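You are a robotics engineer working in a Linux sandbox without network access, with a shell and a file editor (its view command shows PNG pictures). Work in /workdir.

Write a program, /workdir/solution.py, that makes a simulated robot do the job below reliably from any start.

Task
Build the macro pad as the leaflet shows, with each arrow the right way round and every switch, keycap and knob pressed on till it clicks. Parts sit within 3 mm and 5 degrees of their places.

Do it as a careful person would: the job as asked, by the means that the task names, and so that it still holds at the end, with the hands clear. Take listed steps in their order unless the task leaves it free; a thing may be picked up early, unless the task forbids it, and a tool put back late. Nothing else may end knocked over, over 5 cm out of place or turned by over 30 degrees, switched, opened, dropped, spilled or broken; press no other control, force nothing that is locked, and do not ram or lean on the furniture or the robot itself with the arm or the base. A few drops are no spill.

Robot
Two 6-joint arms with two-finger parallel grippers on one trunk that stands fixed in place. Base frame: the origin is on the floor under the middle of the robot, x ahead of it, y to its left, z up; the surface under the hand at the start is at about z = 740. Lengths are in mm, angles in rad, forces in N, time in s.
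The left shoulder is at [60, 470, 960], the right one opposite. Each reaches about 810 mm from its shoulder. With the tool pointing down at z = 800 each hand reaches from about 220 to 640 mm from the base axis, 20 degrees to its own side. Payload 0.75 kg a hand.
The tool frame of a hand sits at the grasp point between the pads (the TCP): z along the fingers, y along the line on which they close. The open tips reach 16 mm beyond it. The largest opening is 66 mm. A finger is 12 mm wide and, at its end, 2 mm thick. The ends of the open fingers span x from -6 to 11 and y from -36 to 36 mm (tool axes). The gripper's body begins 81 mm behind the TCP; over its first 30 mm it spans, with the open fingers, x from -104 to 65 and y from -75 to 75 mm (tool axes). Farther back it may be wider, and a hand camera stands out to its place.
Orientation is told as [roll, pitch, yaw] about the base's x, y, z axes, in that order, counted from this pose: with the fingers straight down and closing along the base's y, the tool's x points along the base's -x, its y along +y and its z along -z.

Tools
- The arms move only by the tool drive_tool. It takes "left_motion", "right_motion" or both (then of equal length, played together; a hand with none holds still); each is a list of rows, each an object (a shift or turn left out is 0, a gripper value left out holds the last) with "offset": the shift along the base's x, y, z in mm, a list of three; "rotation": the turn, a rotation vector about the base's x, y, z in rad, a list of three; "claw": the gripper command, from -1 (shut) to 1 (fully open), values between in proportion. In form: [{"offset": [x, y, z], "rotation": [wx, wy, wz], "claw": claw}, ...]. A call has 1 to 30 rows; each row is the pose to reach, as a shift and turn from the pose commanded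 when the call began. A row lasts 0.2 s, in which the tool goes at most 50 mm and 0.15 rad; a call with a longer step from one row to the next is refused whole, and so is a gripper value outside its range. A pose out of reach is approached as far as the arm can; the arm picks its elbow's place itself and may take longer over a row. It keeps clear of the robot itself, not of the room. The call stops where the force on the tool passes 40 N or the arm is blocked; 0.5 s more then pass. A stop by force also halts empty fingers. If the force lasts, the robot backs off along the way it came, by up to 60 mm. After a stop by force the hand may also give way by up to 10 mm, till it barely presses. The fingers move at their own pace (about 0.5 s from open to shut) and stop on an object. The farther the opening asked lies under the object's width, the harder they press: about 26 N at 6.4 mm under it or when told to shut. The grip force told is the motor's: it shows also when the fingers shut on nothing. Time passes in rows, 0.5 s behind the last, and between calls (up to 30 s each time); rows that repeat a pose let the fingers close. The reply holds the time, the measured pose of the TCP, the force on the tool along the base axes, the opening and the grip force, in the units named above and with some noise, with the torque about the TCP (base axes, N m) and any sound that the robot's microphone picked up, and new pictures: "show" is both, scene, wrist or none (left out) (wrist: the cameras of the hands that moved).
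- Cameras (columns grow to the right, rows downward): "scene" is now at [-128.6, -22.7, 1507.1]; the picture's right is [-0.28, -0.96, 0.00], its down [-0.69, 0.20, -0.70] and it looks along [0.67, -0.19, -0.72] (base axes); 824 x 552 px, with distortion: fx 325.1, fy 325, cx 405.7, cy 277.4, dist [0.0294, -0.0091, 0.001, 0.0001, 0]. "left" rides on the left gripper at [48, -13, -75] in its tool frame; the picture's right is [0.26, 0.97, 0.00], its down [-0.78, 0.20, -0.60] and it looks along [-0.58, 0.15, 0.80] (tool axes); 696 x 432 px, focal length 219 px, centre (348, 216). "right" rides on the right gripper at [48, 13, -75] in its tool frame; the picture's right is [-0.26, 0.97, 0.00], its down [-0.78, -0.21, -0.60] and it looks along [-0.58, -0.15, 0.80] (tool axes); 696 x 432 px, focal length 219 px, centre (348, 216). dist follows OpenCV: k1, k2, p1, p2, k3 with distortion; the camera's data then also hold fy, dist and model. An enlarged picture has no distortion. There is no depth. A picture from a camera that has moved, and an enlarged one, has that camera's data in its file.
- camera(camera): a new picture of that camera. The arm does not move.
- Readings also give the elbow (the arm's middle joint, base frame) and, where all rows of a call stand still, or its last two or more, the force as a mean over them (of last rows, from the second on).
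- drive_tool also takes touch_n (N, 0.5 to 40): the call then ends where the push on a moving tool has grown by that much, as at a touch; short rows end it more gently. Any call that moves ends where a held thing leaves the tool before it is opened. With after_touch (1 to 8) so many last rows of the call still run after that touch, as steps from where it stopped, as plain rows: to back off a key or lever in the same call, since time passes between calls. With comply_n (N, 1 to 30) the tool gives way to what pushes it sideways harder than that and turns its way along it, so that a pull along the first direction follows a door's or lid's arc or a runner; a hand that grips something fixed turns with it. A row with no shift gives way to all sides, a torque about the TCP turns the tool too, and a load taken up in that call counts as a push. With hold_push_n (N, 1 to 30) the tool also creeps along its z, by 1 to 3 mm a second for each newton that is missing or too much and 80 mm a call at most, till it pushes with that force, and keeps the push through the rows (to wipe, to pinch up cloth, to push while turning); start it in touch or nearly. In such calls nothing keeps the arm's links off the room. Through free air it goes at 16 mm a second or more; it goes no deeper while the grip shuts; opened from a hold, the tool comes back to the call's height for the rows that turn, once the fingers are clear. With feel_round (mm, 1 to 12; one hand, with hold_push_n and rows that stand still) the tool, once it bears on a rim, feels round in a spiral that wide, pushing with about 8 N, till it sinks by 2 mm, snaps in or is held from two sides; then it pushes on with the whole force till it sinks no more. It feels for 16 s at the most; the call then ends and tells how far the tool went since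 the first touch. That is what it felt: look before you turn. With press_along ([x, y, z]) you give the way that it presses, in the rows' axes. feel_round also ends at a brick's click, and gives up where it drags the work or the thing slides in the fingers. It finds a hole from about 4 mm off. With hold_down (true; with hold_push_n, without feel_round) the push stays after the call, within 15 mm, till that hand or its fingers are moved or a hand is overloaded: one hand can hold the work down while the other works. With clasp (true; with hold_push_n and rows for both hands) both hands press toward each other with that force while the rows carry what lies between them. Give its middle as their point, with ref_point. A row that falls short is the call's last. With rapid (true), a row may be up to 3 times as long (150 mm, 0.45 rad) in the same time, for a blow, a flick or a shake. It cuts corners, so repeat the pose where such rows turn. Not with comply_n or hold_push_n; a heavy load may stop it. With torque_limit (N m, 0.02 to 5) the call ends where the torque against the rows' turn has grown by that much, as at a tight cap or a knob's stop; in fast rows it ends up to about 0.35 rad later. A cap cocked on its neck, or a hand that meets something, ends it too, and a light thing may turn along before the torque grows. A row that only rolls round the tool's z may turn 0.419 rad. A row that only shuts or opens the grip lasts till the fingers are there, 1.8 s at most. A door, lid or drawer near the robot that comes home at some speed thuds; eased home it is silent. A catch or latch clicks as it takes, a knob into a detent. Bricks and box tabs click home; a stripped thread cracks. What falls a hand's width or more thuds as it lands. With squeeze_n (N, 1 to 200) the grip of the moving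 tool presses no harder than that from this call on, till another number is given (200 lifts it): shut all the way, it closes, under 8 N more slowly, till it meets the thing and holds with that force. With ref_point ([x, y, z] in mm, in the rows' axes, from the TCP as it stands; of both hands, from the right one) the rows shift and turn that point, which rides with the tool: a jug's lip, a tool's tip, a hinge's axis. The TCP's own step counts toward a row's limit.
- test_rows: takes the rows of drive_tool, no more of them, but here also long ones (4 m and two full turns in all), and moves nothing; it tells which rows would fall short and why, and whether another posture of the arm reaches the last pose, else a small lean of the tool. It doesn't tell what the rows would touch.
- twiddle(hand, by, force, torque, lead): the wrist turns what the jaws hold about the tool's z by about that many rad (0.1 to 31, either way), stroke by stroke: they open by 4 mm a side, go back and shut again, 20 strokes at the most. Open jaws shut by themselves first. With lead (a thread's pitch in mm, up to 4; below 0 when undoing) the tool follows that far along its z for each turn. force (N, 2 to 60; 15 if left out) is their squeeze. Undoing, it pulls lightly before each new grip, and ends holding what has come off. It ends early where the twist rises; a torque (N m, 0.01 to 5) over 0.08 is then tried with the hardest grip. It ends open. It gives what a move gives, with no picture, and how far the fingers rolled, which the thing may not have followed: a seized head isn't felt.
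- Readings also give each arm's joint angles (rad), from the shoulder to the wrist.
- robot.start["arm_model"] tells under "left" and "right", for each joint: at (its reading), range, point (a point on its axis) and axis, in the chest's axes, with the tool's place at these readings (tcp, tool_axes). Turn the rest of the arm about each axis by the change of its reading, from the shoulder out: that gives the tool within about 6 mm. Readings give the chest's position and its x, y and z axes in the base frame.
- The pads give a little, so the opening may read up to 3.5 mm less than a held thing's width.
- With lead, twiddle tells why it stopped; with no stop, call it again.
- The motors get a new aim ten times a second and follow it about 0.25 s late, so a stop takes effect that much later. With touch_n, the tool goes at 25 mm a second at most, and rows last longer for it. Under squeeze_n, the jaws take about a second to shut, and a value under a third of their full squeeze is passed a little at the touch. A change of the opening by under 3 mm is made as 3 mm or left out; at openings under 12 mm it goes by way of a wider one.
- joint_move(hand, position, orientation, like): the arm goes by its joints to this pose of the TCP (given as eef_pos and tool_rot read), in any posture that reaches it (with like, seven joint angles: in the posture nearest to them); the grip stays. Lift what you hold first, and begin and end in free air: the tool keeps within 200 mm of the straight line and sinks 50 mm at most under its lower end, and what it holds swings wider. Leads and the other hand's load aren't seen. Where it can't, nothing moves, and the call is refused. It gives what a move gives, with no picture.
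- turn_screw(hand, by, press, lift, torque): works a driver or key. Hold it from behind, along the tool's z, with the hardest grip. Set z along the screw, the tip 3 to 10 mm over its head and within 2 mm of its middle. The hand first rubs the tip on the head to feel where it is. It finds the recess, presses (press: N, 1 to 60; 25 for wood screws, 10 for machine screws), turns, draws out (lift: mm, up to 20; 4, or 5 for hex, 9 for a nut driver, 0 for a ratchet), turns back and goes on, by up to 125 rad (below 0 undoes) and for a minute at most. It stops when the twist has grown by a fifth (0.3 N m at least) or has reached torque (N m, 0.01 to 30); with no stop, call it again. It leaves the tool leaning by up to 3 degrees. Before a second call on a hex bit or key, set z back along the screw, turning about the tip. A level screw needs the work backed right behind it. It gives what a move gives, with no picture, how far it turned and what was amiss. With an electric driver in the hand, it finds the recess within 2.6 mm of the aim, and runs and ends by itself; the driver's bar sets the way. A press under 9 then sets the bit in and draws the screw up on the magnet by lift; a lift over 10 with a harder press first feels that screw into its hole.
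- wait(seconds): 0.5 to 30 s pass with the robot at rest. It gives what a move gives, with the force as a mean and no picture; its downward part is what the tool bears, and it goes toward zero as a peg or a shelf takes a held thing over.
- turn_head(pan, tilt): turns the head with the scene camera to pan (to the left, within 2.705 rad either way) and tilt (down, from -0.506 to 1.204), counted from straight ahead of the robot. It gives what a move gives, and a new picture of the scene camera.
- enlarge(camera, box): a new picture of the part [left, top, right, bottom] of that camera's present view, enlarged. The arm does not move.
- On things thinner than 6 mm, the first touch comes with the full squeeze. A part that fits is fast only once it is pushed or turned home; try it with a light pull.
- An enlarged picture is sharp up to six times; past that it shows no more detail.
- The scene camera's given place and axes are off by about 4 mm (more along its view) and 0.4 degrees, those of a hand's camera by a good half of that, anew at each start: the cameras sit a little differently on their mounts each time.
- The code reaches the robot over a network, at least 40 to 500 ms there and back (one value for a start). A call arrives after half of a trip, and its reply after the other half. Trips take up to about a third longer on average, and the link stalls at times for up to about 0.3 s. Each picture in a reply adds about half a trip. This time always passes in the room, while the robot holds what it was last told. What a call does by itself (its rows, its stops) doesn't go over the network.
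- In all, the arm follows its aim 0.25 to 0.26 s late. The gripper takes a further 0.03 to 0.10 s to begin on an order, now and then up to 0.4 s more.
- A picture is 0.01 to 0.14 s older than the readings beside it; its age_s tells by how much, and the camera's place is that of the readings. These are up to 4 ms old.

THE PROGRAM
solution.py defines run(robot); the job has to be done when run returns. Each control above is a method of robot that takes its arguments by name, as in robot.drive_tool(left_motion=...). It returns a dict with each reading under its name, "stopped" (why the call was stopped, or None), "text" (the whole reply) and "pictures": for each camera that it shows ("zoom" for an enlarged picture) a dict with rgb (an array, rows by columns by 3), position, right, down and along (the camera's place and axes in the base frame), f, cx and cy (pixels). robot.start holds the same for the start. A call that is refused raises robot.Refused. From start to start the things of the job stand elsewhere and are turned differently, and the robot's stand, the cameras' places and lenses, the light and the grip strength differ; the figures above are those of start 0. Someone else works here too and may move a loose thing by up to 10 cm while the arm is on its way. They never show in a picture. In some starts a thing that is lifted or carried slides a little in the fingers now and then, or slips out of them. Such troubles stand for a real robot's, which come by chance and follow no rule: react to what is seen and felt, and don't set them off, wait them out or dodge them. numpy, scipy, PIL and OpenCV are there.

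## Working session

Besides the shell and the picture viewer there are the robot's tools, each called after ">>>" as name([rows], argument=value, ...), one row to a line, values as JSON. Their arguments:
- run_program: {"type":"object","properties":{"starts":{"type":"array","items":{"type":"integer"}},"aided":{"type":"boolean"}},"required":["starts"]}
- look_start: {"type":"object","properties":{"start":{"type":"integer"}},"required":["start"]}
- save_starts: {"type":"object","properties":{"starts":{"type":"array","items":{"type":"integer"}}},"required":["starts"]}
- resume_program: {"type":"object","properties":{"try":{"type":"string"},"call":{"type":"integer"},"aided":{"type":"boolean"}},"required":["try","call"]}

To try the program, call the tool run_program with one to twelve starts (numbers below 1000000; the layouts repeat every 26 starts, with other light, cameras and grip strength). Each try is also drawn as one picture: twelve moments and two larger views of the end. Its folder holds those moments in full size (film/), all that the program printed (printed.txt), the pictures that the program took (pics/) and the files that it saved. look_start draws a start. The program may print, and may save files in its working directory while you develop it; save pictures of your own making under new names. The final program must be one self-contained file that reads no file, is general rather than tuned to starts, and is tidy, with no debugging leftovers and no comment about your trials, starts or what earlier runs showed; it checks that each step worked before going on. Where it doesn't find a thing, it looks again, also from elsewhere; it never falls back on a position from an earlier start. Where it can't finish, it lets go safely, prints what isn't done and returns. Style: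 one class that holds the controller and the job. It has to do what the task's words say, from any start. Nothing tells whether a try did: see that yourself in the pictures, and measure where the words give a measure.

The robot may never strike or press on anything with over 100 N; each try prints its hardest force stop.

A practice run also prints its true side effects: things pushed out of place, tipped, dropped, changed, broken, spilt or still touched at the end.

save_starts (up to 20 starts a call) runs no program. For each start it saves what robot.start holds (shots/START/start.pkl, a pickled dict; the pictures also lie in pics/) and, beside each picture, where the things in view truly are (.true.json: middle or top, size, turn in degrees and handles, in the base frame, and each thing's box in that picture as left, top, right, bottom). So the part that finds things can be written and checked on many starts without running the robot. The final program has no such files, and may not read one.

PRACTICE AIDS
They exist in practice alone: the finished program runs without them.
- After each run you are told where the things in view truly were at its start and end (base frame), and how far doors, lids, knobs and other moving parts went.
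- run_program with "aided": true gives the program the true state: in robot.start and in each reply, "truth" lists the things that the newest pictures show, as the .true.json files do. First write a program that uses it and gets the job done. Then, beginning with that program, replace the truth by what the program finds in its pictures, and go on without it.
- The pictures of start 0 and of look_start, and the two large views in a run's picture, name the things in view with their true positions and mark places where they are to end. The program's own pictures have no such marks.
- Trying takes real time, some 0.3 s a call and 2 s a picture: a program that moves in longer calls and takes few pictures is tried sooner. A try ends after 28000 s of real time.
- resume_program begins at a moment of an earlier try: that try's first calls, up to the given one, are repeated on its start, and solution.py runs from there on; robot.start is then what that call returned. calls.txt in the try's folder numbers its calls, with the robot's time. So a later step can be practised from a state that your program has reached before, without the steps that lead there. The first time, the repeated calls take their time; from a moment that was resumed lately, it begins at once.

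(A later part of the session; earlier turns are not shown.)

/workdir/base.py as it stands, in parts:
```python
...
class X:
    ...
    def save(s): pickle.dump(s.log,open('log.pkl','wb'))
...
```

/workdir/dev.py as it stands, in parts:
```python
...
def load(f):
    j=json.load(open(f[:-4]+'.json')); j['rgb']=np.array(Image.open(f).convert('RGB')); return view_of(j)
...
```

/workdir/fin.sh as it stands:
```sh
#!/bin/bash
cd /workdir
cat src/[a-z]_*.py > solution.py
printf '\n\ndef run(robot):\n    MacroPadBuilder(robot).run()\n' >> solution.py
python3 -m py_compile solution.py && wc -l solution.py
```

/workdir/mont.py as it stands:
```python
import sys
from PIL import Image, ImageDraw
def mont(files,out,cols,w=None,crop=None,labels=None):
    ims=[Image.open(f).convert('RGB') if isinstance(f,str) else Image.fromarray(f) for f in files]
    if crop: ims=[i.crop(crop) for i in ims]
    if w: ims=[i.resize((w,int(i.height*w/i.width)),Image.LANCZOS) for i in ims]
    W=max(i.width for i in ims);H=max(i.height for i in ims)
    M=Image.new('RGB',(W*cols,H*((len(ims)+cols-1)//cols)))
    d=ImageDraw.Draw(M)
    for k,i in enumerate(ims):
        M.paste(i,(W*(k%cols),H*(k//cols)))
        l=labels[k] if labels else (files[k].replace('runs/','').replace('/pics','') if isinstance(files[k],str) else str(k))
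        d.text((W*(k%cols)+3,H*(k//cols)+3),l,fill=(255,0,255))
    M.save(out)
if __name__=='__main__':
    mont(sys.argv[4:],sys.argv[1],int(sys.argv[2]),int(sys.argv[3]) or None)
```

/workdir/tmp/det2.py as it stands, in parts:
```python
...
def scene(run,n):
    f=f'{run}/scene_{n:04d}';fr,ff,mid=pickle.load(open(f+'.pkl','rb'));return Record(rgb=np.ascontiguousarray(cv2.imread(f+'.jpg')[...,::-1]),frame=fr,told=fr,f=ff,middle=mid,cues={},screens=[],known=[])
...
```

```bash
cd /workdir; ./fin.sh; wc -l solution.py; awk 'length>120' solution.py | wc -l; python -m pyflakes solution.py 2>&1 | head; grep -n -i -E "truth|trial|pickle|open\(|log\(" solution.py | head; md5sum solution.py; cat src/n_plan.py
```

```text
2159 solution.py
2159 solution.py
0
python3.13: No module named pyflakes
119:# A tint is log(red / green), log(blue / green). A cue is the kind of contrast that shows an edge.
395:        view.cues[name, blur] = cue_value(name, np.log(smooth + 14))
3bbfe537d5dc2581acef6bacd6c28ebb  solution.py

    # ------------------------------------------------------------ planning

    def lying(self, *but):
        """The things that lie at a known place; the pad stands for all that is built into it."""
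        return [thing for thing in self.things if thing.frame is not None and thing not in but]

    def missing(self):
        return [thing for thing in self.things if thing.frame is None and not thing.seated and not thing.standing
                and not any(thing is hand.load for hand in self.hands)]

    def remaining(self):
        return [thing for step in self.steps for thing in step if not thing.seated]

    def reach_costs(self, grasps, frames, lean=0.0):
        """Cost of each grasp on a part at each of some poses; indexed by pose, hand, place of the grasp and tilt."""
        tools = frames[:, None, None] @ grasps
        return np.stack([strain(hand.arm, tools, lean) for hand in self.hands], 1) + (TILTS / 0.42) ** 2

    def hindrance(self, thing, tools, opening):
        """What speaks against grasps on a part where it lies: too little room, or that such a grasp has failed."""
        cost = crowding(tools, opening, self.lying(thing), self.clutter)
        for failed in self.failed_grasps:
            cost = cost + 4 * np.exp(-np.sum(((tools - failed) / (0.4, 0.4, 0.4, 20)) ** 2, (-1, -2)))
        return cost

    def pick_costs(self, thing):
        toppled = tilt_of(thing.frame) > (0.3 if thing.lean else 1)
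        cost = self.reach_costs(thing.grasps, thing.frame[None])[0] + OUT_OF_REACH * toppled
        return cost + self.hindrance(thing, thing.frame @ thing.grasps, min(thing.width + 11, 66))

    def opening_for(self, thing, tool, width):
        """How wide to open for a grasp: the wider the safer, as far as there is room."""
        openings = np.minimum(width + np.array([18, 14, 11, 7]), 66)
        costs = [crowding(tool, opening, self.lying(thing), self.clutter) for opening in openings]
        return openings[np.argmin(np.add(costs, (0, 0.5, 1, 4)))]

    def way_of(self, thing, costs, total, stop=None):
        """The cheapest hand and grasp of a table of costs; `stop` is where the thing is put down on the bench."""
        side, place, tilt = np.unravel_index(costs.argmin(), costs.shape)
        return Record(cost=total, hand=self.hands[side], grasp=thing.grasps[place, tilt], width=thing.width, stop=stop,
                      rough=False)

    def seat_costs(self, thing, seats, crowd=0.0):
        """Like reach_costs, for a part that may be turned onto its seat in any way that looks the same."""
        cost = self.reach_costs(thing.grasps, seats, thing.lean) * (1.5 if thing.lean else 1) + crowd
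        return cost.min(2, keepdims=True) if thing.symmetry > 1 else cost

    def neighbour_costs(self, thing, tools, later=False):
        """How near the fingers come to the caps and knobs on the pad: now, or once all the others are on."""
        others = [Record(frame=self.pad.frame @ other.seat, boxes=other.boxes) for other in self.things
                  if other.kind in ("cap", "knob") and other is not thing
                  and (other.seated or later and other.kind == thing.kind)]
        return crowding(tools, thing.width + 1, others + self.lying(thing, self.pad), self.clutter)

    def onward_costs(self, thing, later=False):
        seat = self.pad.frame @ thing.seat
        return self.seat_costs(thing, seat[None], self.neighbour_costs(thing, seat @ thing.grasps, later))[0]

    def direct_way(self, thing, onward):
        """The best hand and grasp to take a part with, given what each grasp costs where the part is to go."""
        cost = self.pick_costs(thing) + onward
        return self.way_of(thing, cost, cost.min())

    def free_spots(self, thing, keep_clear=()):
        """Poses on the bench that have room for a thing, and how tight each is."""
        room = room_map(self.lying(thing) + list(keep_clear), self.clutter, self.front)
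        places = bench_points(np.argwhere(room[::4, ::4] > 14) * 4, TABLE)
        places = places[places[:, 0] < 580]
        places = places[self.chance.integers(len(places), size=2500 if thing.lean else 9000)]
        spots = level_frames(places, self.chance.uniform(-np.pi, np.pi, len(places)))
        spare = room[bench_cells(apply_each(spots, footprint(thing.boxes)))].min(1)
        return spots[spare > 9][:1200], np.maximum((26 - spare[spare > 9][:1200]) / 7, 0) ** 2

    def free_spot(self, hand):
        """The pose in which a hand can best leave what it holds on the bench, as upright as it can turn it."""
        thing, rests = hand.load, []
        points = np.r_[apply(hand.hold, thing.shape.corners), hand_points(hand.opening) + 1.5 * UP]
        for tool in TILTED_TOOLS:
            tool = flat(0, 0, 0, -yaw_of(tool @ hand.hold)) @ tool
            rests.append(moved(tool, -np.r_[middle_of(thing, tool @ hand.hold)[:2], apply(tool, points)[:, 2].min()]))
        spots, tightness = self.free_spots(thing)
        tools = spots[:, None] @ np.array(rests)
        tilts = np.array([tilt_of(tool @ hand.hold) for tool in rests])
        distance = norm(spots[:, :2, 3] - hand.arm.shoulder[:2])
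        cost = strain(hand.arm, tools) + RIGHTING * tilts + (tightness + ((distance - 460) / 70) ** 2)[:, None]
        best = np.argsort(cost, None)[:80]
        tools = tools.reshape(-1, 4, 4)[best]
        cost = cost.ravel()[best] + crowding(tools, hand.opening + 6, self.lying(), self.clutter)
        if len(cost) == 0 or cost.min() >= OUT_OF_REACH:
            raise Mishap(f"there is no room for the {thing.name}")
        return tools[cost.argmin()] @ hand.hold

    def rough_way(self, thing):
        """The best grip from any side on the middle or top of a small part that has toppled or is hard to get at."""
        widths = np.ptp(SLANTED_TOOLS[:, :3, 1] @ apply(thing.frame, thing.shape.corners).T, axis=1)
        upright = (thing.frame[:3, 2] @ SLANTED_TOOLS[:, :3, :3] @ TILTED_TOOLS[:, 2, :3].T).max(1)
        slant_costs = norm(SLANTS[:, 1:] / (0.55, 0.22)) ** 2 + np.maximum(widths - thing.width, 0) / 1.5 \
            + RIGHTING * np.arccos(np.minimum(upright + 0.02, 1))
        tips = apply_each(SLANTED_TOOLS, hand_points(thing.width + 14))[..., 2].min(1)
        middle, ways = middle_of(thing, thing.frame), []
        for share in (0, 0.35, 0.7):
            lifts = np.maximum(share * thing.boxes[0, 2], TABLE + 1.2 - middle[2] - tips)
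            tools = shifted(SLANTED_TOOLS, middle + np.outer(lifts, UP))
            costs = np.array([strain(hand.arm, tools) for hand in self.hands]) + slant_costs + 3 * share
            near = costs.min(0) < costs.min() + 40
            costs[:, near] += np.minimum(self.hindrance(thing, tools[near], thing.width + 14),
                                         self.hindrance(thing, tools[near], thing.width + 7) + 3)
            side, best = np.unravel_index((costs + OUT_OF_REACH * ~near).argmin(), costs.shape)
            ways.append(Record(cost=costs[side, best] + DETOUR, hand=self.hands[side], width=widths[best],
                               grasp=inverse(thing.frame) @ tools[best], stop=None, rough=True))
        return min(ways, key=lambda way: way.cost)

    def way_round(self, thing, onward, keep_clear=()):
        """The best free spot to put a part down on, so that it can be taken anew from there."""
        spots, tightness = self.free_spots(thing, keep_clear)
        if len(spots) == 0:
            return Record(cost=OUT_OF_REACH)
        picks, there = self.pick_costs(thing), self.reach_costs(thing.grasps, spots)
        cost = tightness + norm(spots[:, :3, 3] - thing.frame[:3, 3]) / 400
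        few = np.argsort(cost + (there + picks).min((1, 2, 3)) + (there + onward).min((1, 2, 3)))[:60]
        tools = spots[few, None, None, None] @ thing.grasps
        there = there[few] + crowding(tools, min(thing.width + 11, 66), [], self.clutter)
        cost = cost[few] + (there + picks).min((1, 2, 3)) + (there + onward).min((1, 2, 3))
        best = cost.argmin()
        return self.way_of(thing, there[best] + picks, cost[best] + DETOUR, spots[few[best]])

    @staticmethod
    def astray(thing):
        """Whether a small part lies otherwise than upright on the bench."""
        return thing.lean > 0 and not upright_on_bench(thing.frame)

    def next_part(self, parts):
        """Of some parts, one that is astray, or else easy to build in now, the sooner if the others would crowd it."""
        def urgency(thing):
            now, later = (min(self.direct_way(thing, self.onward_costs(thing, crowded)).cost, 20)
                          for crowded in (False, True))
            return now - 3 * (later - now) - 100 * self.astray(thing)

        return next((thing for thing in parts if thing.standing), None) or min(parts, key=urgency)

    def best_way(self, thing, onward, keep_clear=()):
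        """The cheapest of the ways to bring a part nearer to its seat."""
        ways = [] if keep_clear else [self.direct_way(thing, onward)]
        if keep_clear or ways[0].cost > DETOUR + onward.min() + 1:
            ways.append(self.way_round(thing, onward, keep_clear))
            if thing.lean:
                ways.append(self.rough_way(thing))
                ways[-1].cost += min(onward.min(), 50) + 4
        return min(ways, key=lambda way: way.cost)

    def passage(self, stations):
        """The poses that the pad slides through on its way to each of some stations."""
        start, turns = self.pad.frame, wrap(yaw_of(stations) - yaw_of(self.pad.frame))
        return [level_frames(start[:3, 3] + share * (stations[:, :3, 3] - start[:3, 3]), yaw_of(start) + share * turns)
                for share in np.linspace(0, 1, 9)]

    def in_the_way(self, stations):
        """For each station and each loose thing: whether the pad would come too near it, there or on its way."""
        loose, passage = self.lying(self.pad), self.passage(stations)
        near = np.zeros((len(stations), len(loose)), bool)
        for index, thing in enumerate(loose):
            points = apply(thing.frame, footprint(thing.boxes)) * [1, 1, 0] + TABLE * UP
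            clear = [distance_to((points - frames[:, None, :3, 3]) @ frames[:, :3, :3], self.pad.boxes[:2])
                     for frames in passage]
            wanted = np.minimum(clear[0] - 1, np.clip(clear[0].min() - 1, 3, 14))
            near[:, index] = np.any(np.min(clear, 0) < wanted, 1)
        return loose, near

    def station_costs(self, stations):
        """What it would cost to build in the remaining parts with the pad at each of these poses."""
        loose, near = self.in_the_way(stations)
        total = np.zeros(len(stations))
        for thing in self.remaining():
            onward = self.seat_costs(thing, stations @ thing.seat)
            by_detour = onward.min((1, 2, 3)) + DETOUR * (1 if thing.lean else 3) + 2
            if thing.frame is None:
                total += by_detour
                continue
            picks = np.minimum(self.pick_costs(thing), OUT_OF_REACH)
            blocks = near[:, loose.index(thing)]
            direct = np.where(blocks, OUT_OF_REACH, (onward + picks).min((1, 2, 3)) - picks.min())
            total += np.minimum(direct, by_detour) + blocks * (1 if thing.lean else OUT_OF_REACH)
        return total

    def slide_costs(self, stations):
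        """Cost of each grasp for sliding the pad to each of some stations."""
        on_the_way = np.max([self.reach_costs(self.pad.grasps, frames) for frames in self.passage(stations)], 0)
        at_the_end = crowding(stations[:, None, None] @ self.pad.grasps, self.pad.width + 8, [], self.clutter)
        off_centre = norm(self.pad.grasps[:, np.abs(TILTS).argmin(), :2, 3])[:, None] / 15
        return self.pick_costs(self.pad) + on_the_way + at_the_end[:, None] + off_centre

    def best_station(self):
        """Where to slide the pad so that the arms can build comfortably, and how to hold it for that."""
        room, outline = room_map([], self.clutter, self.front), footprint(self.pad.boxes[:2])
        places = np.c_[self.chance.uniform((300, -300), (540, 300), (9000, 2)), np.full(9000, TABLE)]
        yaws = self.chance.uniform(-np.pi, np.pi, len(places))
        for _ in range(2):
            stations = level_frames(places, yaws)
            spare = [room[bench_cells(apply_each(frames, outline))].min(1) for frames in self.passage(stations)]
            stations = stations[(np.min(spare, 0) >= np.minimum(spare[0] - 2, 10)) & (spare[-1] > 10)][:1200]
            if len(stations) == 0:
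                return Record(cost=np.inf)
            cost = self.station_costs(stations)
            stations, cost = stations[np.argsort(cost)[:120]], np.sort(cost)[:120]
            slides = self.slide_costs(stations)
            cost += slides.min((1, 2, 3))
            seeds = np.repeat(stations[np.argsort(cost)[:20]], 20, 0)
            scatter = self.chance.normal(size=(len(seeds), 3)) * (np.arange(len(seeds)) % 20 > 0)[:, None]
            places, yaws = seeds[:, :3, 3] + scatter * [8, 8, 0], yaw_of(seeds) + 0.12 * scatter[:, 2]
        best = cost.argmin()
        return self.way_of(self.pad, slides[best], cost[best] + DETOUR, stations[best])
```

>>> run_program(starts=[1052,1053,1054,1055,1056,1057,1058,1059,1060,1061,1062,1063], aided=false)

```text
start 1052: the program ran to its end; ended at 751 s after 365 calls; force stops 0; side effects: none; picture: runs/049_start1052/film.png
truly, at the start (base frame, mm): macro pad case middle [535.0, 1.0, 750.0], turned -170.0 degrees; keypad circuit board middle [414.0, 39.0, 749.0], turned 91.0 degrees; switch plate middle [306.0, -40.0, 756.0], turned -93.0 degrees; key switch middle [349.0, 262.0, 748.0], turned -74.0 degrees; red keycap middle [538.0, -97.0, 746.0], turned -98.0 degrees; key switch middle [451.0, 95.0, 748.0], turned -93.0 degrees; orange keycap middle [424.0, -92.0, 746.0], turned 130.0 degrees; key switch middle [451.0, 136.0, 748.0], turned -69.0 degrees; yellow keycap middle [609.0, -119.0, 746.0], turned 37.0 degrees; key switch middle [610.0, 171.0, 748.0], turned -56.0 degrees; green keycap middle [466.0, -92.0, 746.0], turned 124.0 degrees; key switch middle [446.0, 265.0, 748.0], turned -116.0 degrees; blue keycap middle [369.0, -81.0, 746.0], turned -116.0 degrees; key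 switch middle [487.0, 130.0, 748.0], turned -122.0 degrees; purple keycap middle [387.0, -118.0, 746.0], turned 88.0 degrees; gold knob middle [624.0, 241.0, 748.0], turned -22.0 degrees
truly, at the end (base frame, mm): macro pad case middle [393.0, 22.0, 750.0], turned 114.0 degrees; keypad circuit board middle [391.0, 21.0, 761.0], turned 114.0 degrees; switch plate middle [391.0, 21.0, 756.0], turned 114.0 degrees; key switch middle [397.0, -27.0, 762.0], turned 25.0 degrees; red keycap middle [397.0, -27.0, 769.0], turned 25.0 degrees; key switch middle [422.0, -16.0, 762.0], turned -156.0 degrees; orange keycap middle [387.0, -4.0, 769.0], turned 114.0 degrees; key switch middle [387.0, -4.0, 762.0], turned -65.0 degrees; yellow keycap middle [377.0, 19.0, 769.0], turned 115.0 degrees; key switch middle [377.0, 19.0, 762.0], turned 25.0 degrees; green keycap middle [422.0, -16.0, 769.0], turned 113.0 degrees; key switch middle [412.0, 7.0, 762.0], turned 113.0 degrees; blue keycap middle [412.0, 7.0, 769.0], turned 113.0 degrees; key switch middle [401.0, 30.0, 762.0], turned -157.0 degrees; purple keycap middle [401.0, 30.0, 769.0], turned 113.0 degrees; gold knob middle [362.0, 52.0, 769.0], turned 29.0 degrees
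The macro pad is built.

start 1053: the program ran to its end; ended at 885 s after 429 calls; force stops 0; side effects: none; picture: runs/049_start1053/film.png
truly, at the start (base frame, mm): macro pad case middle [551.0, -79.0, 750.0], turned 107.0 degrees; keypad circuit board middle [381.0, 76.0, 759.0], turned 177.0 degrees; switch plate middle [318.0, -137.0, 756.0], turned -89.0 degrees; key switch middle [414.0, 112.0, 748.0], turned -84.0 degrees; red keycap middle [598.0, -198.0, 746.0], turned -97.0 degrees; orange keycap middle [435.0, -94.0, 746.0], turned -43.0 degrees; key switch middle [462.0, -46.0, 748.0], turned -113.0 degrees; yellow keycap middle [476.0, -266.0, 746.0], turned -91.0 degrees; key switch middle [482.0, 31.0, 748.0], turned -112.0 degrees; green keycap middle [405.0, -186.0, 746.0], turned 92.0 degrees; key switch middle [394.0, 6.0, 748.0], turned -73.0 degrees; blue keycap middle [375.0, -221.0, 746.0], turned -86.0 degrees; key switch middle [560.0, 49.0, 748.0], turned -124.0 degrees; purple keycap middle [434.0, -135.0, 746.0], turned 142.0 degrees; gold knob middle [602.0, 100.0, 748.0], turned 115.0 degrees; silver knob middle [604.0, -263.0, 748.0], turned -90.0 degrees
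truly, at the end (base frame, mm): macro pad case middle [483.0, -181.0, 750.0], turned 71.0 degrees; keypad circuit board middle [480.0, -180.0, 761.0], turned 71.0 degrees; switch plate middle [480.0, -180.0, 756.0], turned 71.0 degrees; key switch middle [469.0, -172.0, 762.0], turned -110.0 degrees; red keycap middle [453.0, -219.0, 769.0], turned 160.0 degrees; key switch middle [453.0, -219.0, 762.0], turned -108.0 degrees; orange keycap middle [461.0, -195.0, 769.0], turned 71.0 degrees; yellow keycap middle [469.0, -172.0, 769.0], turned -109.0 degrees; key switch middle [495.0, -180.0, 762.0], turned 161.0 degrees; green keycap middle [478.0, -228.0, 769.0], turned 71.0 degrees; key switch middle [478.0, -228.0, 762.0], turned -108.0 degrees; blue keycap middle [486.0, -204.0, 769.0], turned 71.0 degrees; key switch middle [486.0, -204.0, 762.0], turned 162.0 degrees; purple keycap middle [495.0, -180.0, 769.0], turned 71.0 degrees; gold knob middle [481.0, -138.0, 769.0], turned 45.0 degrees; silver knob middle [506.0, -146.0, 769.0], turned -26.0 degrees
Trouble: the switch is not where it was
The macro pad is built.

start 1054: the program ran to its end; ended at 778 s after 382 calls; force stops 0; side effects: none; picture: runs/049_start1054/film.png
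truly, at the start (base frame, mm): macro pad case middle [461.0, -18.0, 750.0], turned -84.0 degrees; keypad circuit board middle [578.0, -54.0, 749.0], turned 119.0 degrees; switch plate middle [309.0, -46.0, 756.0], turned -107.0 degrees; key switch middle [275.0, 133.0, 748.0], turned -58.0 degrees; red keycap middle [542.0, -102.0, 746.0], turned -97.0 degrees; key switch middle [408.0, 152.0, 748.0], turned -125.0 degrees; orange keycap middle [473.0, -161.0, 746.0], turned -41.0 degrees; key switch middle [490.0, 79.0, 748.0], turned -94.0 degrees; yellow keycap middle [512.0, -224.0, 746.0], turned 78.0 degrees; key switch middle [384.0, 76.0, 748.0], turned -97.0 degrees; green keycap middle [392.0, -161.0, 746.0], turned -123.0 degrees; key switch middle [401.0, 202.0, 748.0], turned -64.0 degrees; blue keycap middle [465.0, -242.0, 746.0], turned -73.0 degrees; key switch middle [524.0, 133.0, 748.0], turned -116.0 degrees; purple keycap middle [289.0, -197.0, 746.0], turned -106.0 degrees; gold knob middle [589.0, 126.0, 748.0], turned -29.0 degrees
truly, at the end (base frame, mm): macro pad case middle [397.0, -24.0, 750.0], turned -65.0 degrees; keypad circuit board middle [400.0, -22.0, 761.0], turned -64.0 degrees; switch plate middle [400.0, -22.0, 756.0], turned -64.0 degrees; key switch middle [403.0, 3.0, 762.0], turned -156.0 degrees; red keycap middle [392.0, 25.0, 769.0], turned -66.0 degrees; key switch middle [389.0, -32.0, 762.0], turned -64.0 degrees; orange keycap middle [403.0, 3.0, 769.0], turned -66.0 degrees; key switch middle [368.0, 14.0, 762.0], turned -155.0 degrees; yellow keycap middle [414.0, -20.0, 769.0], turned -154.0 degrees; key switch middle [414.0, -20.0, 762.0], turned -156.0 degrees; green keycap middle [368.0, 14.0, 769.0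], turned -65.0 degrees; key switch middle [392.0, 25.0, 762.0], turned -66.0 degrees; blue keycap middle [379.0, -9.0, 769.0], turned -65.0 degrees; key switch middle [379.0, -9.0, 762.0], turned -155.0 degrees; purple keycap middle [389.0, -32.0, 769.0], turned -65.0 degrees; gold knob middle [429.0, -52.0, 769.0], turned -74.0 degrees
The macro pad is built.

start 1055: the program ran to its end; ended at 842 s after 406 calls; force stops 0; side effects: none; picture: runs/049_start1055/film.png
truly, at the start (base frame, mm): macro pad case middle [443.0, 32.0, 750.0], turned 89.0 degrees; keypad circuit board middle [294.0, 167.0, 757.0], turned 95.0 degrees; switch plate middle [312.0, -114.0, 756.0], turned -103.0 degrees; key switch middle [400.0, 200.0, 748.0], turned -81.0 degrees; red keycap middle [471.0, -191.0, 746.0], turned 2.0 degrees; key switch middle [409.0, 147.0, 748.0], turned -56.0 degrees; orange keycap middle [370.0, 26.0, 746.0], turned 71.0 degrees; key switch middle [444.0, 205.0, 748.0], turned -100.0 degrees; yellow keycap middle [490.0, -95.0, 746.0], turned -156.0 degrees; key switch middle [541.0, 87.0, 748.0], turned -87.0 degrees; green keycap middle [408.0, -74.0, 746.0], turned 170.0 degrees; key switch middle [545.0, 181.0, 748.0], turned -101.0 degrees; blue keycap middle [573.0, -177.0, 746.0], turned -119.0 degrees; key switch middle [546.0, 144.0, 748.0], turned -76.0 degrees; purple keycap middle [384.0, -189.0, 746.0], turned 174.0 degrees; gold knob middle [586.0, 198.0, 748.0], turned 64.0 degrees
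truly, at the end (base frame, mm): macro pad case middle [378.0, 1.0, 750.0], turned 51.0 degrees; keypad circuit board middle [377.0, 2.0, 761.0], turned 51.0 degrees; switch plate middle [377.0, 2.0, 756.0], turned 51.0 degrees; key switch middle [374.0, -23.0, 762.0], turned -38.0 degrees; red keycap middle [337.0, -25.0, 769.0], turned 51.0 degrees; key switch middle [337.0, -25.0, 762.0], turned -37.0 degrees; orange keycap middle [353.0, -6.0, 769.0], turned 51.0 degrees; key switch middle [389.0, -4.0, 762.0], turned -39.0 degrees; yellow keycap middle [369.0, 14.0, 769.0], turned -130.0 degrees; key switch middle [353.0, -6.0, 762.0], turned 141.0 degrees; green keycap middle [358.0, -42.0, 769.0], turned 50.0 degrees; key switch middle [358.0, -42.0, 762.0], turned -128.0 degrees; blue keycap middle [374.0, -23.0, 769.0], turned 51.0 degrees; purple keycap middle [389.0, -4.0, 769.0], turned 50.0 degrees; gold knob middle [392.0, 41.0, 769.0], turned -63.0 degrees; silver knob middle [412.0, 24.0, 769.0], turned -79.0 degrees
Trouble: the silver is not where it was
The macro pad is built.

start 1056: the program ran to its end; ended at 1449 s after 574 calls; force stops 0; side effects: none; picture: runs/049_start1056/film.png
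truly, at the start (base frame, mm): macro pad case middle [528.0, -6.0, 750.0], turned 4.0 degrees; keypad circuit board middle [565.0, 82.0, 749.0], turned -177.0 degrees; switch plate middle [315.0, -53.0, 756.0], turned -113.0 degrees; key switch middle [454.0, 72.0, 748.0], turned -127.0 degrees; red keycap middle [499.0, -83.0, 746.0], turned -24.0 degrees; key switch middle [420.0, 34.0, 748.0], turned -110.0 degrees; orange keycap middle [554.0, -156.0, 746.0], turned 180.0 degrees; key switch middle [476.0, 217.0, 748.0], turned -64.0 degrees; yellow keycap middle [451.0, -145.0, 746.0], turned -95.0 degrees; key switch middle [390.0, 138.0, 748.0], turned -95.0 degrees; green keycap middle [445.0, -97.0, 746.0], turned -111.0 degrees; key switch middle [469.0, 144.0, 748.0], turned -59.0 degrees; blue keycap middle [387.0, -192.0, 746.0], turned 96.0 degrees; key switch middle [520.0, 180.0, 748.0], turned -102.0 degrees; purple keycap middle [512.0, -182.0, 746.0], turned 137.0 degrees; gold knob middle [611.0, 125.0, 748.0], turned 4.0 degrees
truly, at the end (base frame, mm): macro pad case middle [384.0, -83.0, 750.0], turned 60.0 degrees; keypad circuit board middle [382.0, -82.0, 761.0], turned 60.0 degrees; switch plate middle [382.0, -82.0, 756.0], turned 60.0 degrees; key switch middle [396.0, -85.0, 762.0], turned -119.0 degrees; red keycap middle [348.0, -115.0, 769.0], turned 60.0 degrees; key switch middle [371.0, -128.0, 762.0], turned 151.0 degrees; orange keycap middle [360.0, -93.0, 769.0], turned 60.0 degrees; key switch middle [373.0, -72.0, 762.0], turned 151.0 degrees; yellow keycap middle [373.0, -72.0, 769.0], turned -30.0 degrees; key switch middle [360.0, -93.0, 762.0], turned -120.0 degrees; green keycap middle [371.0, -128.0, 769.0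], turned 60.0 degrees; key switch middle [348.0, -115.0, 762.0], turned 62.0 degrees; blue keycap middle [384.0, -107.0, 769.0], turned 61.0 degrees; key switch middle [384.0, -107.0, 762.0], turned 151.0 degrees; purple keycap middle [396.0, -85.0, 769.0], turned 61.0 degrees; gold knob middle [391.0, -40.0, 769.0], turned 21.0 degrees
Trouble: the switch is not where it was
Trouble: the arm has fallen short
Trouble: the arm has fallen short
Trouble: stopped in row 7 (left hand): the held thing left the tool; the commanded pose is now the measured one
The macro pad is built.

start 1057: the program ran to its end; ended at 1064 s after 490 calls; force stops 0; side effects: none; picture: runs/049_start1057/film.png
truly, at the start (base frame, mm): macro pad case middle [541.0, 188.0, 750.0], turned 178.0 degrees; keypad circuit board middle [351.0, 180.0, 759.0], turned -134.0 degrees; switch plate middle [354.0, 34.0, 756.0], turned -92.0 degrees; key switch middle [407.0, 293.0, 748.0], turned -65.0 degrees; red keycap middle [642.0, 115.0, 746.0], turned 106.0 degrees; key switch middle [471.0, 331.0, 748.0], turned -97.0 degrees; orange keycap middle [414.0, 36.0, 746.0], turned 39.0 degrees; key switch middle [573.0, 368.0, 748.0], turned -91.0 degrees; yellow keycap middle [547.0, -13.0, 746.0], turned 34.0 degrees; key switch middle [519.0, 300.0, 748.0], turned -89.0 degrees; green keycap middle [469.0, 0.0, 746.0], turned 7.0 degrees; key switch middle [499.0, 372.0, 748.0], turned -114.0 degrees; blue keycap middle [538.0, -58.0, 746.0], turned 173.0 degrees; key switch middle [583.0, 313.0, 748.0], turned -67.0 degrees; purple keycap middle [435.0, -65.0, 746.0], turned 94.0 degrees; gold knob middle [655.0, 255.0, 748.0], turned -94.0 degrees
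truly, at the end (base frame, mm): macro pad case middle [470.0, 223.0, 750.0], turned 130.0 degrees; keypad circuit board middle [469.0, 221.0, 761.0], turned 130.0 degrees; switch plate middle [469.0, 221.0, 756.0], turned 130.0 degrees; key switch middle [488.0, 177.0, 762.0], turned -47.0 degrees; red keycap middle [488.0, 177.0, 769.0], turned -50.0 degrees; key switch middle [509.0, 195.0, 762.0], turned -139.0 degrees; orange keycap middle [472.0, 197.0, 769.0], turned 131.0 degrees; key switch middle [492.0, 214.0, 762.0], turned -49.0 degrees; yellow keycap middle [456.0, 216.0, 769.0], turned -50.0 degrees; key switch middle [456.0, 216.0, 762.0], turned -140.0 degrees; green keycap middle [509.0, 195.0, 769.0], turned 131.0 degrees; key switch middle [476.0, 233.0, 762.0], turned -50.0 degrees; blue keycap middle [492.0, 214.0, 769.0], turned 130.0 degrees; key switch middle [472.0, 197.0, 762.0], turned -139.0 degrees; purple keycap middle [476.0, 233.0, 769.0], turned 131.0 degrees; gold knob middle [433.0, 243.0, 769.0], turned 125.0 degrees
Trouble: the purple is not where it was
The macro pad is built.

start 1058: the program ran to its end; ended at 969 s after 465 calls; force stops 0; side effects: none; picture: runs/049_start1058/film.png
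truly, at the start (base frame, mm): macro pad case middle [536.0, 97.0, 750.0], turned 12.0 degrees; keypad circuit board middle [478.0, -96.0, 755.0], turned -41.0 degrees; switch plate middle [314.0, -26.0, 756.0], turned -101.0 degrees; key switch middle [399.0, 248.0, 748.0], turned -138.0 degrees; red keycap middle [592.0, -74.0, 746.0], turned -63.0 degrees; key switch middle [418.0, 183.0, 748.0], turned -75.0 degrees; orange keycap middle [486.0, -10.0, 746.0], turned 71.0 degrees; key switch middle [449.0, 246.0, 748.0], turned -60.0 degrees; yellow keycap middle [529.0, -162.0, 746.0], turned 92.0 degrees; key switch middle [428.0, 131.0, 748.0], turned -53.0 degrees; green keycap middle [420.0, -59.0, 746.0], turned -156.0 degrees; key switch middle [475.0, 182.0, 748.0], turned -89.0 degrees; blue keycap middle [397.0, -202.0, 746.0], turned -149.0 degrees; key switch middle [537.0, 228.0, 748.0], turned -61.0 degrees; purple keycap middle [316.0, -131.0, 746.0], turned -71.0 degrees; gold knob middle [593.0, 197.0, 748.0], turned 142.0 degrees
truly, at the end (base frame, mm): macro pad case middle [392.0, 60.0, 750.0], turned -77.0 degrees; keypad circuit board middle [394.0, 61.0, 761.0], turned -77.0 degrees; switch plate middle [394.0, 61.0, 756.0], turned -77.0 degrees; key switch middle [403.0, 85.0, 762.0], turned -169.0 degrees; red keycap middle [397.0, 109.0, 769.0], turned -77.0 degrees; key switch middle [397.0, 109.0, 762.0], turned -78.0 degrees; orange keycap middle [403.0, 85.0, 769.0], turned -77.0 degrees; key switch middle [376.0, 78.0, 762.0], turned -78.0 degrees; yellow keycap middle [408.0, 60.0, 769.0], turned -78.0 degrees; key switch middle [382.0, 54.0, 762.0], turned -76.0 degrees; green keycap middle [371.0, 103.0, 769.0], turned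 -77.0 degrees; key switch middle [371.0, 103.0, 762.0], turned -168.0 degrees; blue keycap middle [376.0, 78.0, 769.0], turned -77.0 degrees; key switch middle [408.0, 60.0, 762.0], turned -77.0 degrees; purple keycap middle [382.0, 54.0, 769.0], turned -77.0 degrees; gold knob middle [417.0, 25.0, 769.0], turned 177.0 degrees
Trouble: the fingers have missed the green
The macro pad is built.

start 1059: the program ran to its end; ended at 746 s after 373 calls; force stops 0; side effects: none; picture: runs/049_start1059/film.png
truly, at the start (base frame, mm): macro pad case middle [479.0, -26.0, 750.0], turned 166.0 degrees; keypad circuit board middle [445.0, 152.0, 765.0], turned -106.0 degrees; switch plate middle [309.0, -83.0, 756.0], turned -93.0 degrees; key switch middle [414.0, 198.0, 748.0], turned -78.0 degrees; red keycap middle [434.0, -172.0, 746.0], turned -104.0 degrees; orange keycap middle [530.0, -114.0, 746.0], turned -64.0 degrees; yellow keycap middle [493.0, -162.0, 746.0], turned -114.0 degrees; green keycap middle [429.0, -119.0, 746.0], turned -81.0 degrees; key switch middle [549.0, 184.0, 748.0], turned -96.0 degrees; blue keycap middle [478.0, -207.0, 746.0], turned 119.0 degrees; key switch middle [517.0, 68.0, 748.0], turned -121.0 degrees; purple keycap middle [432.0, -214.0, 746.0], turned 81.0 degrees; gold knob middle [571.0, 148.0, 748.0], turned -2.0 degrees; silver knob middle [537.0, -190.0, 748.0], turned 37.0 degrees; plate rest middle [309.0, -83.0, 747.0], turned -93.0 degrees; yellow plug middle [345.0, -294.0, 748.0], turned 90.0 degrees
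truly, at the end (base frame, mm): macro pad case middle [424.0, -41.0, 750.0], turned 25.0 degrees; keypad circuit board middle [423.0, -39.0, 761.0], turned 25.0 degrees; switch plate middle [423.0, -39.0, 756.0], turned 25.0 degrees; key switch middle [421.0, -25.0, 762.0], turned -65.0 degrees; red keycap middle [376.0, -45.0, 769.0], turned -156.0 degrees; key switch middle [376.0, -45.0, 762.0], turned -64.0 degrees; orange keycap middle [399.0, -35.0, 769.0], turned 25.0 degrees; key switch middle [433.0, -49.0, 762.0], turned 115.0 degrees; yellow keycap middle [421.0, -25.0, 769.0], turned -156.0 degrees; key switch middle [399.0, -35.0, 762.0], turned -64.0 degrees; green keycap middle [387.0, -70.0, 769.0], turned 24.0 degrees; key switch middle [387.0, -70.0, 762.0], turned -154.0 degrees; blue keycap middle [410.0, -60.0, 769.0], turned 24.0 degrees; key switch middle [410.0, -60.0, 762.0], turned -154.0 degrees; purple keycap middle [433.0, -49.0, 769.0], turned 24.0 degrees; gold knob middle [454.0, -10.0, 769.0], turned -45.0 degrees
The macro pad is built.

start 1060: the program ran to its end; ended at 854 s after 411 calls; force stops 0; side effects: none; picture: runs/049_start1060/film.png
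truly, at the start (base frame, mm): macro pad case middle [460.0, 88.0, 750.0], turned -21.0 degrees; keypad circuit board middle [485.0, -91.0, 756.0], turned 22.0 degrees; switch plate middle [304.0, 36.0, 756.0], turned -95.0 degrees; key switch middle [381.0, 215.0, 748.0], turned 116.0 degrees; key switch middle [503.0, 196.0, 748.0], turned -117.0 degrees; orange keycap middle [466.0, -52.0, 746.0], turned 102.0 degrees; key switch middle [361.0, 276.0, 748.0], turned -114.0 degrees; yellow keycap middle [527.0, -125.0, 746.0], turned 112.0 degrees; key switch middle [465.0, 174.0, 748.0], turned -65.0 degrees; green keycap middle [377.0, -39.0, 746.0], turned -103.0 degrees; key switch middle [576.0, 267.0, 748.0], turned -126.0 degrees; blue keycap middle [483.0, -224.0, 746.0], turned -145.0 degrees; key switch middle [497.0, 284.0, 748.0], turned -114.0 degrees; purple keycap middle [390.0, -104.0, 746.0], turned -77.0 degrees; gold knob middle [563.0, 201.0, 748.0], turned 137.0 degrees; silver knob middle [587.0, -88.0, 748.0], turned -99.0 degrees
truly, at the end (base frame, mm): macro pad case middle [391.0, 14.0, 750.0], turned -105.0 degrees; keypad circuit board middle [394.0, 13.0, 761.0], turned -105.0 degrees; switch plate middle [394.0, 13.0, 756.0], turned -105.0 degrees; key switch middle [419.0, 54.0, 762.0], turned 75.0 degrees; red keycap middle [419.0, 54.0, 769.0], turned -15.0 degrees; key switch middle [380.0, 13.0, 762.0], turned -105.0 degrees; orange keycap middle [412.0, 30.0, 769.0], turned -105.0 degrees; key switch middle [393.0, 61.0, 762.0], turned -106.0 degrees; yellow keycap middle [406.0, 6.0, 769.0], turned -14.0 degrees; green keycap middle [393.0, 61.0, 769.0], turned -104.0 degrees; key switch middle [412.0, 30.0, 762.0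], turned -107.0 degrees; blue keycap middle [386.0, 37.0, 769.0], turned -105.0 degrees; key switch middle [386.0, 37.0, 762.0], turned -105.0 degrees; purple keycap middle [380.0, 13.0, 769.0], turned -105.0 degrees; gold knob middle [396.0, -29.0, 769.0], turned 149.0 degrees; silver knob middle [370.0, -22.0, 769.0], turned -114.0 degrees
The macro pad is built.

start 1061: the program ran to its end; ended at 941 s after 416 calls; force stops 0; side effects: none; picture: runs/049_start1061/film.png
truly, at the start (base frame, mm): macro pad case middle [525.0, -118.0, 750.0], turned -147.0 degrees; keypad circuit board middle [410.0, 54.0, 765.0], turned -93.0 degrees; switch plate middle [336.0, -205.0, 756.0], turned -105.0 degrees; key switch middle [436.0, -18.0, 748.0], turned -118.0 degrees; red keycap middle [528.0, -240.0, 746.0], turned 84.0 degrees; key switch middle [384.0, 22.0, 748.0], turned -60.0 degrees; orange keycap middle [580.0, -234.0, 746.0], turned -52.0 degrees; yellow keycap middle [446.0, -329.0, 746.0], turned -109.0 degrees; green keycap middle [407.0, -175.0, 746.0], turned 163.0 degrees; key switch middle [576.0, 74.0, 748.0], turned -126.0 degrees; blue keycap middle [492.0, -276.0, 746.0], turned -84.0 degrees; key switch middle [483.0, 20.0, 748.0], turned -132.0 degrees; purple keycap middle [384.0, -322.0, 746.0], turned -97.0 degrees; gold knob middle [603.0, 170.0, 748.0], turned -160.0 degrees; silver knob middle [588.0, -304.0, 748.0], turned -44.0 degrees; plate rest middle [336.0, -205.0, 747.0], turned -105.0 degrees
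truly, at the end (base frame, mm): macro pad case middle [454.0, -158.0, 750.0], turned -67.0 degrees; keypad circuit board middle [456.0, -158.0, 761.0], turned -67.0 degrees; switch plate middle [456.0, -157.0, 756.0], turned -67.0 degrees; key switch middle [436.0, -143.0, 762.0], turned -159.0 degrees; red keycap middle [451.0, -110.0, 769.0], turned -157.0 degrees; key switch middle [426.0, -120.0, 762.0], turned 23.0 degrees; orange keycap middle [461.0, -133.0, 769.0], turned -68.0 degrees; key switch middle [451.0, -110.0, 762.0], turned -159.0 degrees; yellow keycap middle [470.0, -156.0, 769.0], turned 23.0 degrees; green keycap middle [426.0, -120.0, 769.0], turned -67.0 degrees; key switch middle [461.0, -133.0, 762.0], turned -66.0 degrees; blue keycap middle [436.0, -143.0, 769.0], turned -67.0 degrees; key switch middle [445.0, -166.0, 762.0], turned -66.0 degrees; purple keycap middle [445.0, -166.0, 769.0], turned -67.0 degrees; gold knob middle [484.0, -189.0, 769.0], turned -97.0 degrees; silver knob middle [460.0, -200.0, 769.0], turned -131.0 degrees
The macro pad is built.

start 1062: the program ran to its end; ended at 987 s after 469 calls; force stops 0; side effects: none; picture: runs/049_start1062/film.png
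truly, at the start (base frame, mm): macro pad case middle [549.0, 18.0, 750.0], turned 84.0 degrees; keypad circuit board middle [414.0, -40.0, 749.0], turned -86.0 degrees; switch plate middle [315.0, -111.0, 756.0], turned -89.0 degrees; key switch middle [414.0, 81.0, 748.0], turned -64.0 degrees; red keycap middle [537.0, -124.0, 746.0], turned -8.0 degrees; key switch middle [419.0, 172.0, 748.0], turned -115.0 degrees; orange keycap middle [454.0, -14.0, 746.0], turned -99.0 degrees; key switch middle [555.0, 123.0, 748.0], turned -113.0 degrees; yellow keycap middle [579.0, -166.0, 746.0], turned -160.0 degrees; key switch middle [590.0, 143.0, 748.0], turned -77.0 degrees; green keycap middle [378.0, -102.0, 746.0], turned 12.0 degrees; key switch middle [456.0, 219.0, 748.0], turned -94.0 degrees; blue keycap middle [486.0, -138.0, 746.0], turned 8.0 degrees; key switch middle [480.0, 51.0, 748.0], turned -88.0 degrees; purple keycap middle [438.0, -207.0, 746.0], turned -27.0 degrees; gold knob middle [626.0, 209.0, 748.0], turned -52.0 degrees
truly, at the end (base frame, mm): macro pad case middle [397.0, 32.0, 750.0], turned 68.0 degrees; keypad circuit board middle [395.0, 33.0, 761.0], turned 68.0 degrees; switch plate middle [395.0, 33.0, 756.0], turned 68.0 degrees; key switch middle [375.0, 19.0, 762.0], turned -110.0 degrees; red keycap middle [365.0, -4.0, 769.0], turned 68.0 degrees; key switch middle [384.0, 42.0, 762.0], turned -112.0 degrees; orange keycap middle [375.0, 19.0, 769.0], turned 68.0 degrees; key switch middle [400.0, 9.0, 762.0], turned -111.0 degrees; yellow keycap middle [384.0, 42.0, 769.0], turned -113.0 degrees; key switch middle [365.0, -4.0, 762.0], turned -111.0 degrees; green keycap middle [390.0, -14.0, 769.0], turned 68.0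 degrees; key switch middle [409.0, 32.0, 762.0], turned 158.0 degrees; blue keycap middle [400.0, 9.0, 769.0], turned 67.0 degrees; key switch middle [390.0, -14.0, 762.0], turned -112.0 degrees; purple keycap middle [409.0, 32.0, 769.0], turned 67.0 degrees; gold knob middle [398.0, 75.0, 769.0], turned -166.0 degrees
The macro pad is built.

start 1063: the program ran to its end; ended at 972 s after 442 calls; force stops 0; side effects: none; picture: runs/049_start1063/film.png
truly, at the start (base frame, mm): macro pad case middle [491.0, 6.0, 750.0], turned 156.0 degrees; keypad circuit board middle [447.0, -155.0, 749.0], turned 117.0 degrees; switch plate middle [316.0, -57.0, 756.0], turned -94.0 degrees; key switch middle [397.0, 174.0, 748.0], turned -64.0 degrees; red keycap middle [529.0, -95.0, 746.0], turned -104.0 degrees; key switch middle [422.0, 121.0, 748.0], turned -62.0 degrees; orange keycap middle [473.0, -109.0, 746.0], turned 33.0 degrees; key switch middle [563.0, 172.0, 748.0], turned -69.0 degrees; yellow keycap middle [599.0, -191.0, 746.0], turned 62.0 degrees; key switch middle [593.0, 120.0, 748.0], turned -62.0 degrees; green keycap middle [346.0, -146.0, 746.0], turned -1.0 degrees; key switch middle [420.0, 220.0, 748.0], turned -60.0 degrees; blue keycap middle [390.0, -99.0, 746.0], turned -121.0 degrees; key switch middle [541.0, 121.0, 748.0], turned -112.0 degrees; purple keycap middle [392.0, -180.0, 746.0], turned 50.0 degrees; gold knob middle [635.0, 110.0, 748.0], turned 78.0 degrees
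truly, at the end (base frame, mm): macro pad case middle [400.0, 19.0, 750.0], turned 89.0 degrees; keypad circuit board middle [398.0, 19.0, 761.0], turned 89.0 degrees; switch plate middle [398.0, 19.0, 756.0], turned 89.0 degrees; key switch middle [384.0, -27.0, 762.0], turned 180.0 degrees; red keycap middle [384.0, -27.0, 769.0], turned -90.0 degrees; key switch middle [411.0, -27.0, 762.0], turned 179.0 degrees; orange keycap middle [384.0, -2.0, 769.0], turned 90.0 degrees; key switch middle [411.0, 23.0, 762.0], turned 179.0 degrees; yellow keycap middle [384.0, 23.0, 769.0], turned 180.0 degrees; key switch middle [384.0, -2.0, 762.0], turned 1.0 degrees; green keycap middle [411.0, -27.0, 769.0], turned 89.0 degrees; key switch middle [384.0, 23.0, 762.0], turned 180.0 degrees; blue keycap middle [411.0, -2.0, 769.0], turned 89.0 degrees; key switch middle [411.0, -2.0, 762.0], turned 179.0 degrees; purple keycap middle [411.0, 23.0, 769.0], turned 89.0 degrees; gold knob middle [385.0, 59.0, 769.0], turned 142.0 degrees
Trouble: stopped in row 4 (right hand): the held thing left the tool; the commanded pose is now the measured one
Trouble: stopped in row 6 (left hand): the held thing left the tool; the commanded pose is now the measured one
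Trouble: the silver is not where it was
The macro pad is built.
```

```bash
cd /workdir; cp solution.py final_v13.py; ls runs/049_start1052 runs/049_start1052/film; ls runs/049_start1052/pics | tail -8; tail -12 runs/049_start1052/calls.txt | cut -c1-200
```

```text
runs/049_start1052:
calls.txt
film
film.png
pics
printed.txt
solution.py

runs/049_start1052/film:
00_0s.png
01_31s.png
02_74s.png
03_98s.png
04_135s.png
05_175s.png
06_241s.png
07_301s.png
08_371s.png
09_460s.png
10_644s.png
11_751s.png
377_zoom.json
377_zoom.png
390_zoom.json
390_zoom.png
398_zoom.json
398_zoom.png
399_zoom.json
399_zoom.png
354 724.4 s enlarge
355 724.7 s enlarge
356 731.9 s drive_tool
357 733.9 s drive_tool
358 737.5 s drive_tool
359 739.9 s drive_tool
360 741.5 s drive_tool
361 742.9 s drive_tool
362 743.9 s drive_tool
363 745.3 s drive_tool
364 746.7 s drive_tool
365 750.9 s drive_tool
```

```bash
cd /workdir; cat > tmp/ends.py <<'E'
import sys,glob,json,numpy as np
from PIL import Image,ImageDraw
run=sys.argv[1]; pads=eval(sys.argv[2])
tiles=[]
for s,(x,y) in pads.items():
    d=f'runs/{run}_start{s}'
    im=Image.open(sorted(glob.glob(d+'/film/*.png'))[-1]).convert('RGB')
    c=json.load(open(sorted(glob.glob(d+'/pics/*scene.json'))[-1]))
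    p=np.array([x,y,765.])-c['position']; q=np.array([p@c['right'],p@c['down'],p@c['along']])
    f=c.get('f',c.get('fx')); k=im.size[0]/824
    u,v=(c['cx']+f*q[0]/q[2])*k,(c['cy']+f*q[1]/q[2])*k; r=38*k
    t=im.crop((int(u-r),int(v-r),int(u+r),int(v+r))).resize((330,330),Image.BICUBIC); ImageDraw.Draw(t).text((4,4),str(s),fill='yellow'); tiles.append(t)
print(im.size)
W=Image.new('RGB',(330*4,330*((len(tiles)+3)//4)))
for i,t in enumerate(tiles): W.paste(t,(330*(i%4),330*(i//4)))
W.save('tmp/ends.png')
E
python tmp/ends.py 049 "{1052:(393,22),1053:(483,-181),1054:(397,-24),1055:(378,1),1056:(384,-83),1057:(470,223),1058:(392,60),1059:(424,-41),1060:(391,14),1061:(454,-158),1062:(397,32),1063:(400,19)}"
```

```text
(640, 400)
```

View /workdir/tmp/ends.png

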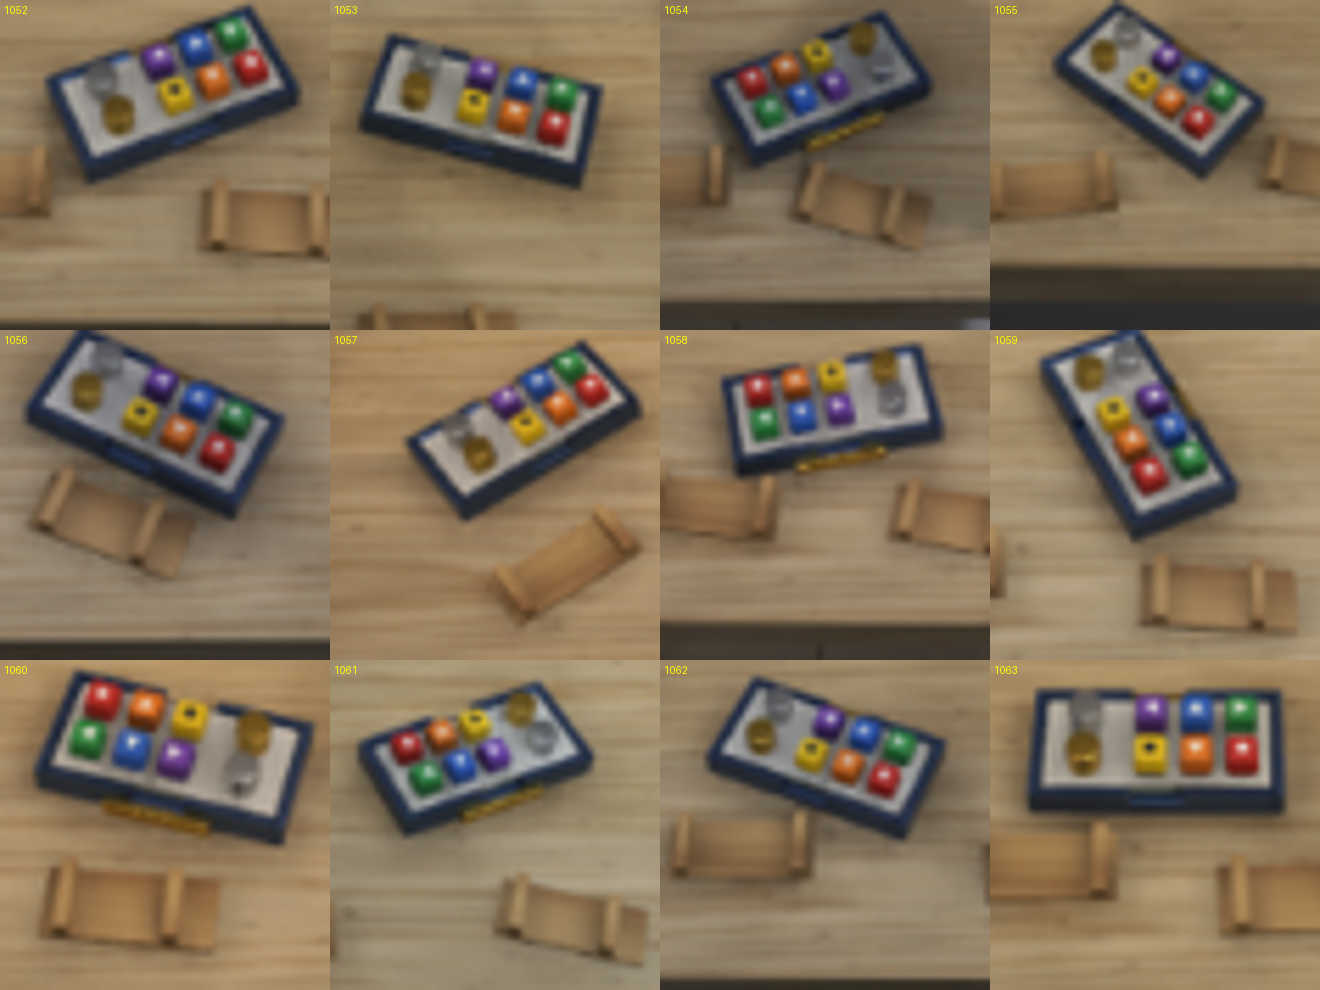

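```bash
cd /workdir; cat runs/049_start1056/printed.txt; awk '{print $1,$2,$4}' runs/049_start1056/calls.txt | grep -n -E "turn_head|joint_move" | awk -F: '{printf "%s | ", $2}'; echo; cat tmp/fm.py | head -30; ls runs/049_start1056/pics | grep -c png; head -3 runs/049_start1056/calls.txt
```

```text
Trouble: the switch is not where it was
Trouble: the arm has fallen short
Trouble: the arm has fallen short
Trouble: stopped in row 7 (left hand): the held thing left the tool; the commanded pose is now the measured one
The macro pad is built.
1 1.0 joint_move | 2 2.1 joint_move | 5 10.7 turn_head | 28 67.1 turn_head | 95 230.6 turn_head | 123 293.0 turn_head | 150 354.8 turn_head | 246 601.9 joint_move | 249 610.3 turn_head | 261 637.3 joint_move | 263 642.9 turn_head | 304 749.8 joint_move | 307 757.7 turn_head | 326 805.2 joint_move | 328 810.8 turn_head | 
import sys,os
run=sys.argv[1];fs=[]
for a in sys.argv[2:]:
    p=a.split(':');fs.append(f'runs/{run}_start{p[0]}/fit_{int(p[1]):04d}_{p[2] if len(p)>2 else 0}.jpg')
os.system('python3 mont.py tmp/m.png %d %d '%((3,560) if len(fs)>4 else (2,696))+' '.join(fs))
160
1 1.0 s joint_move
2 2.1 s joint_move
3 5.9 s drive_tool
```

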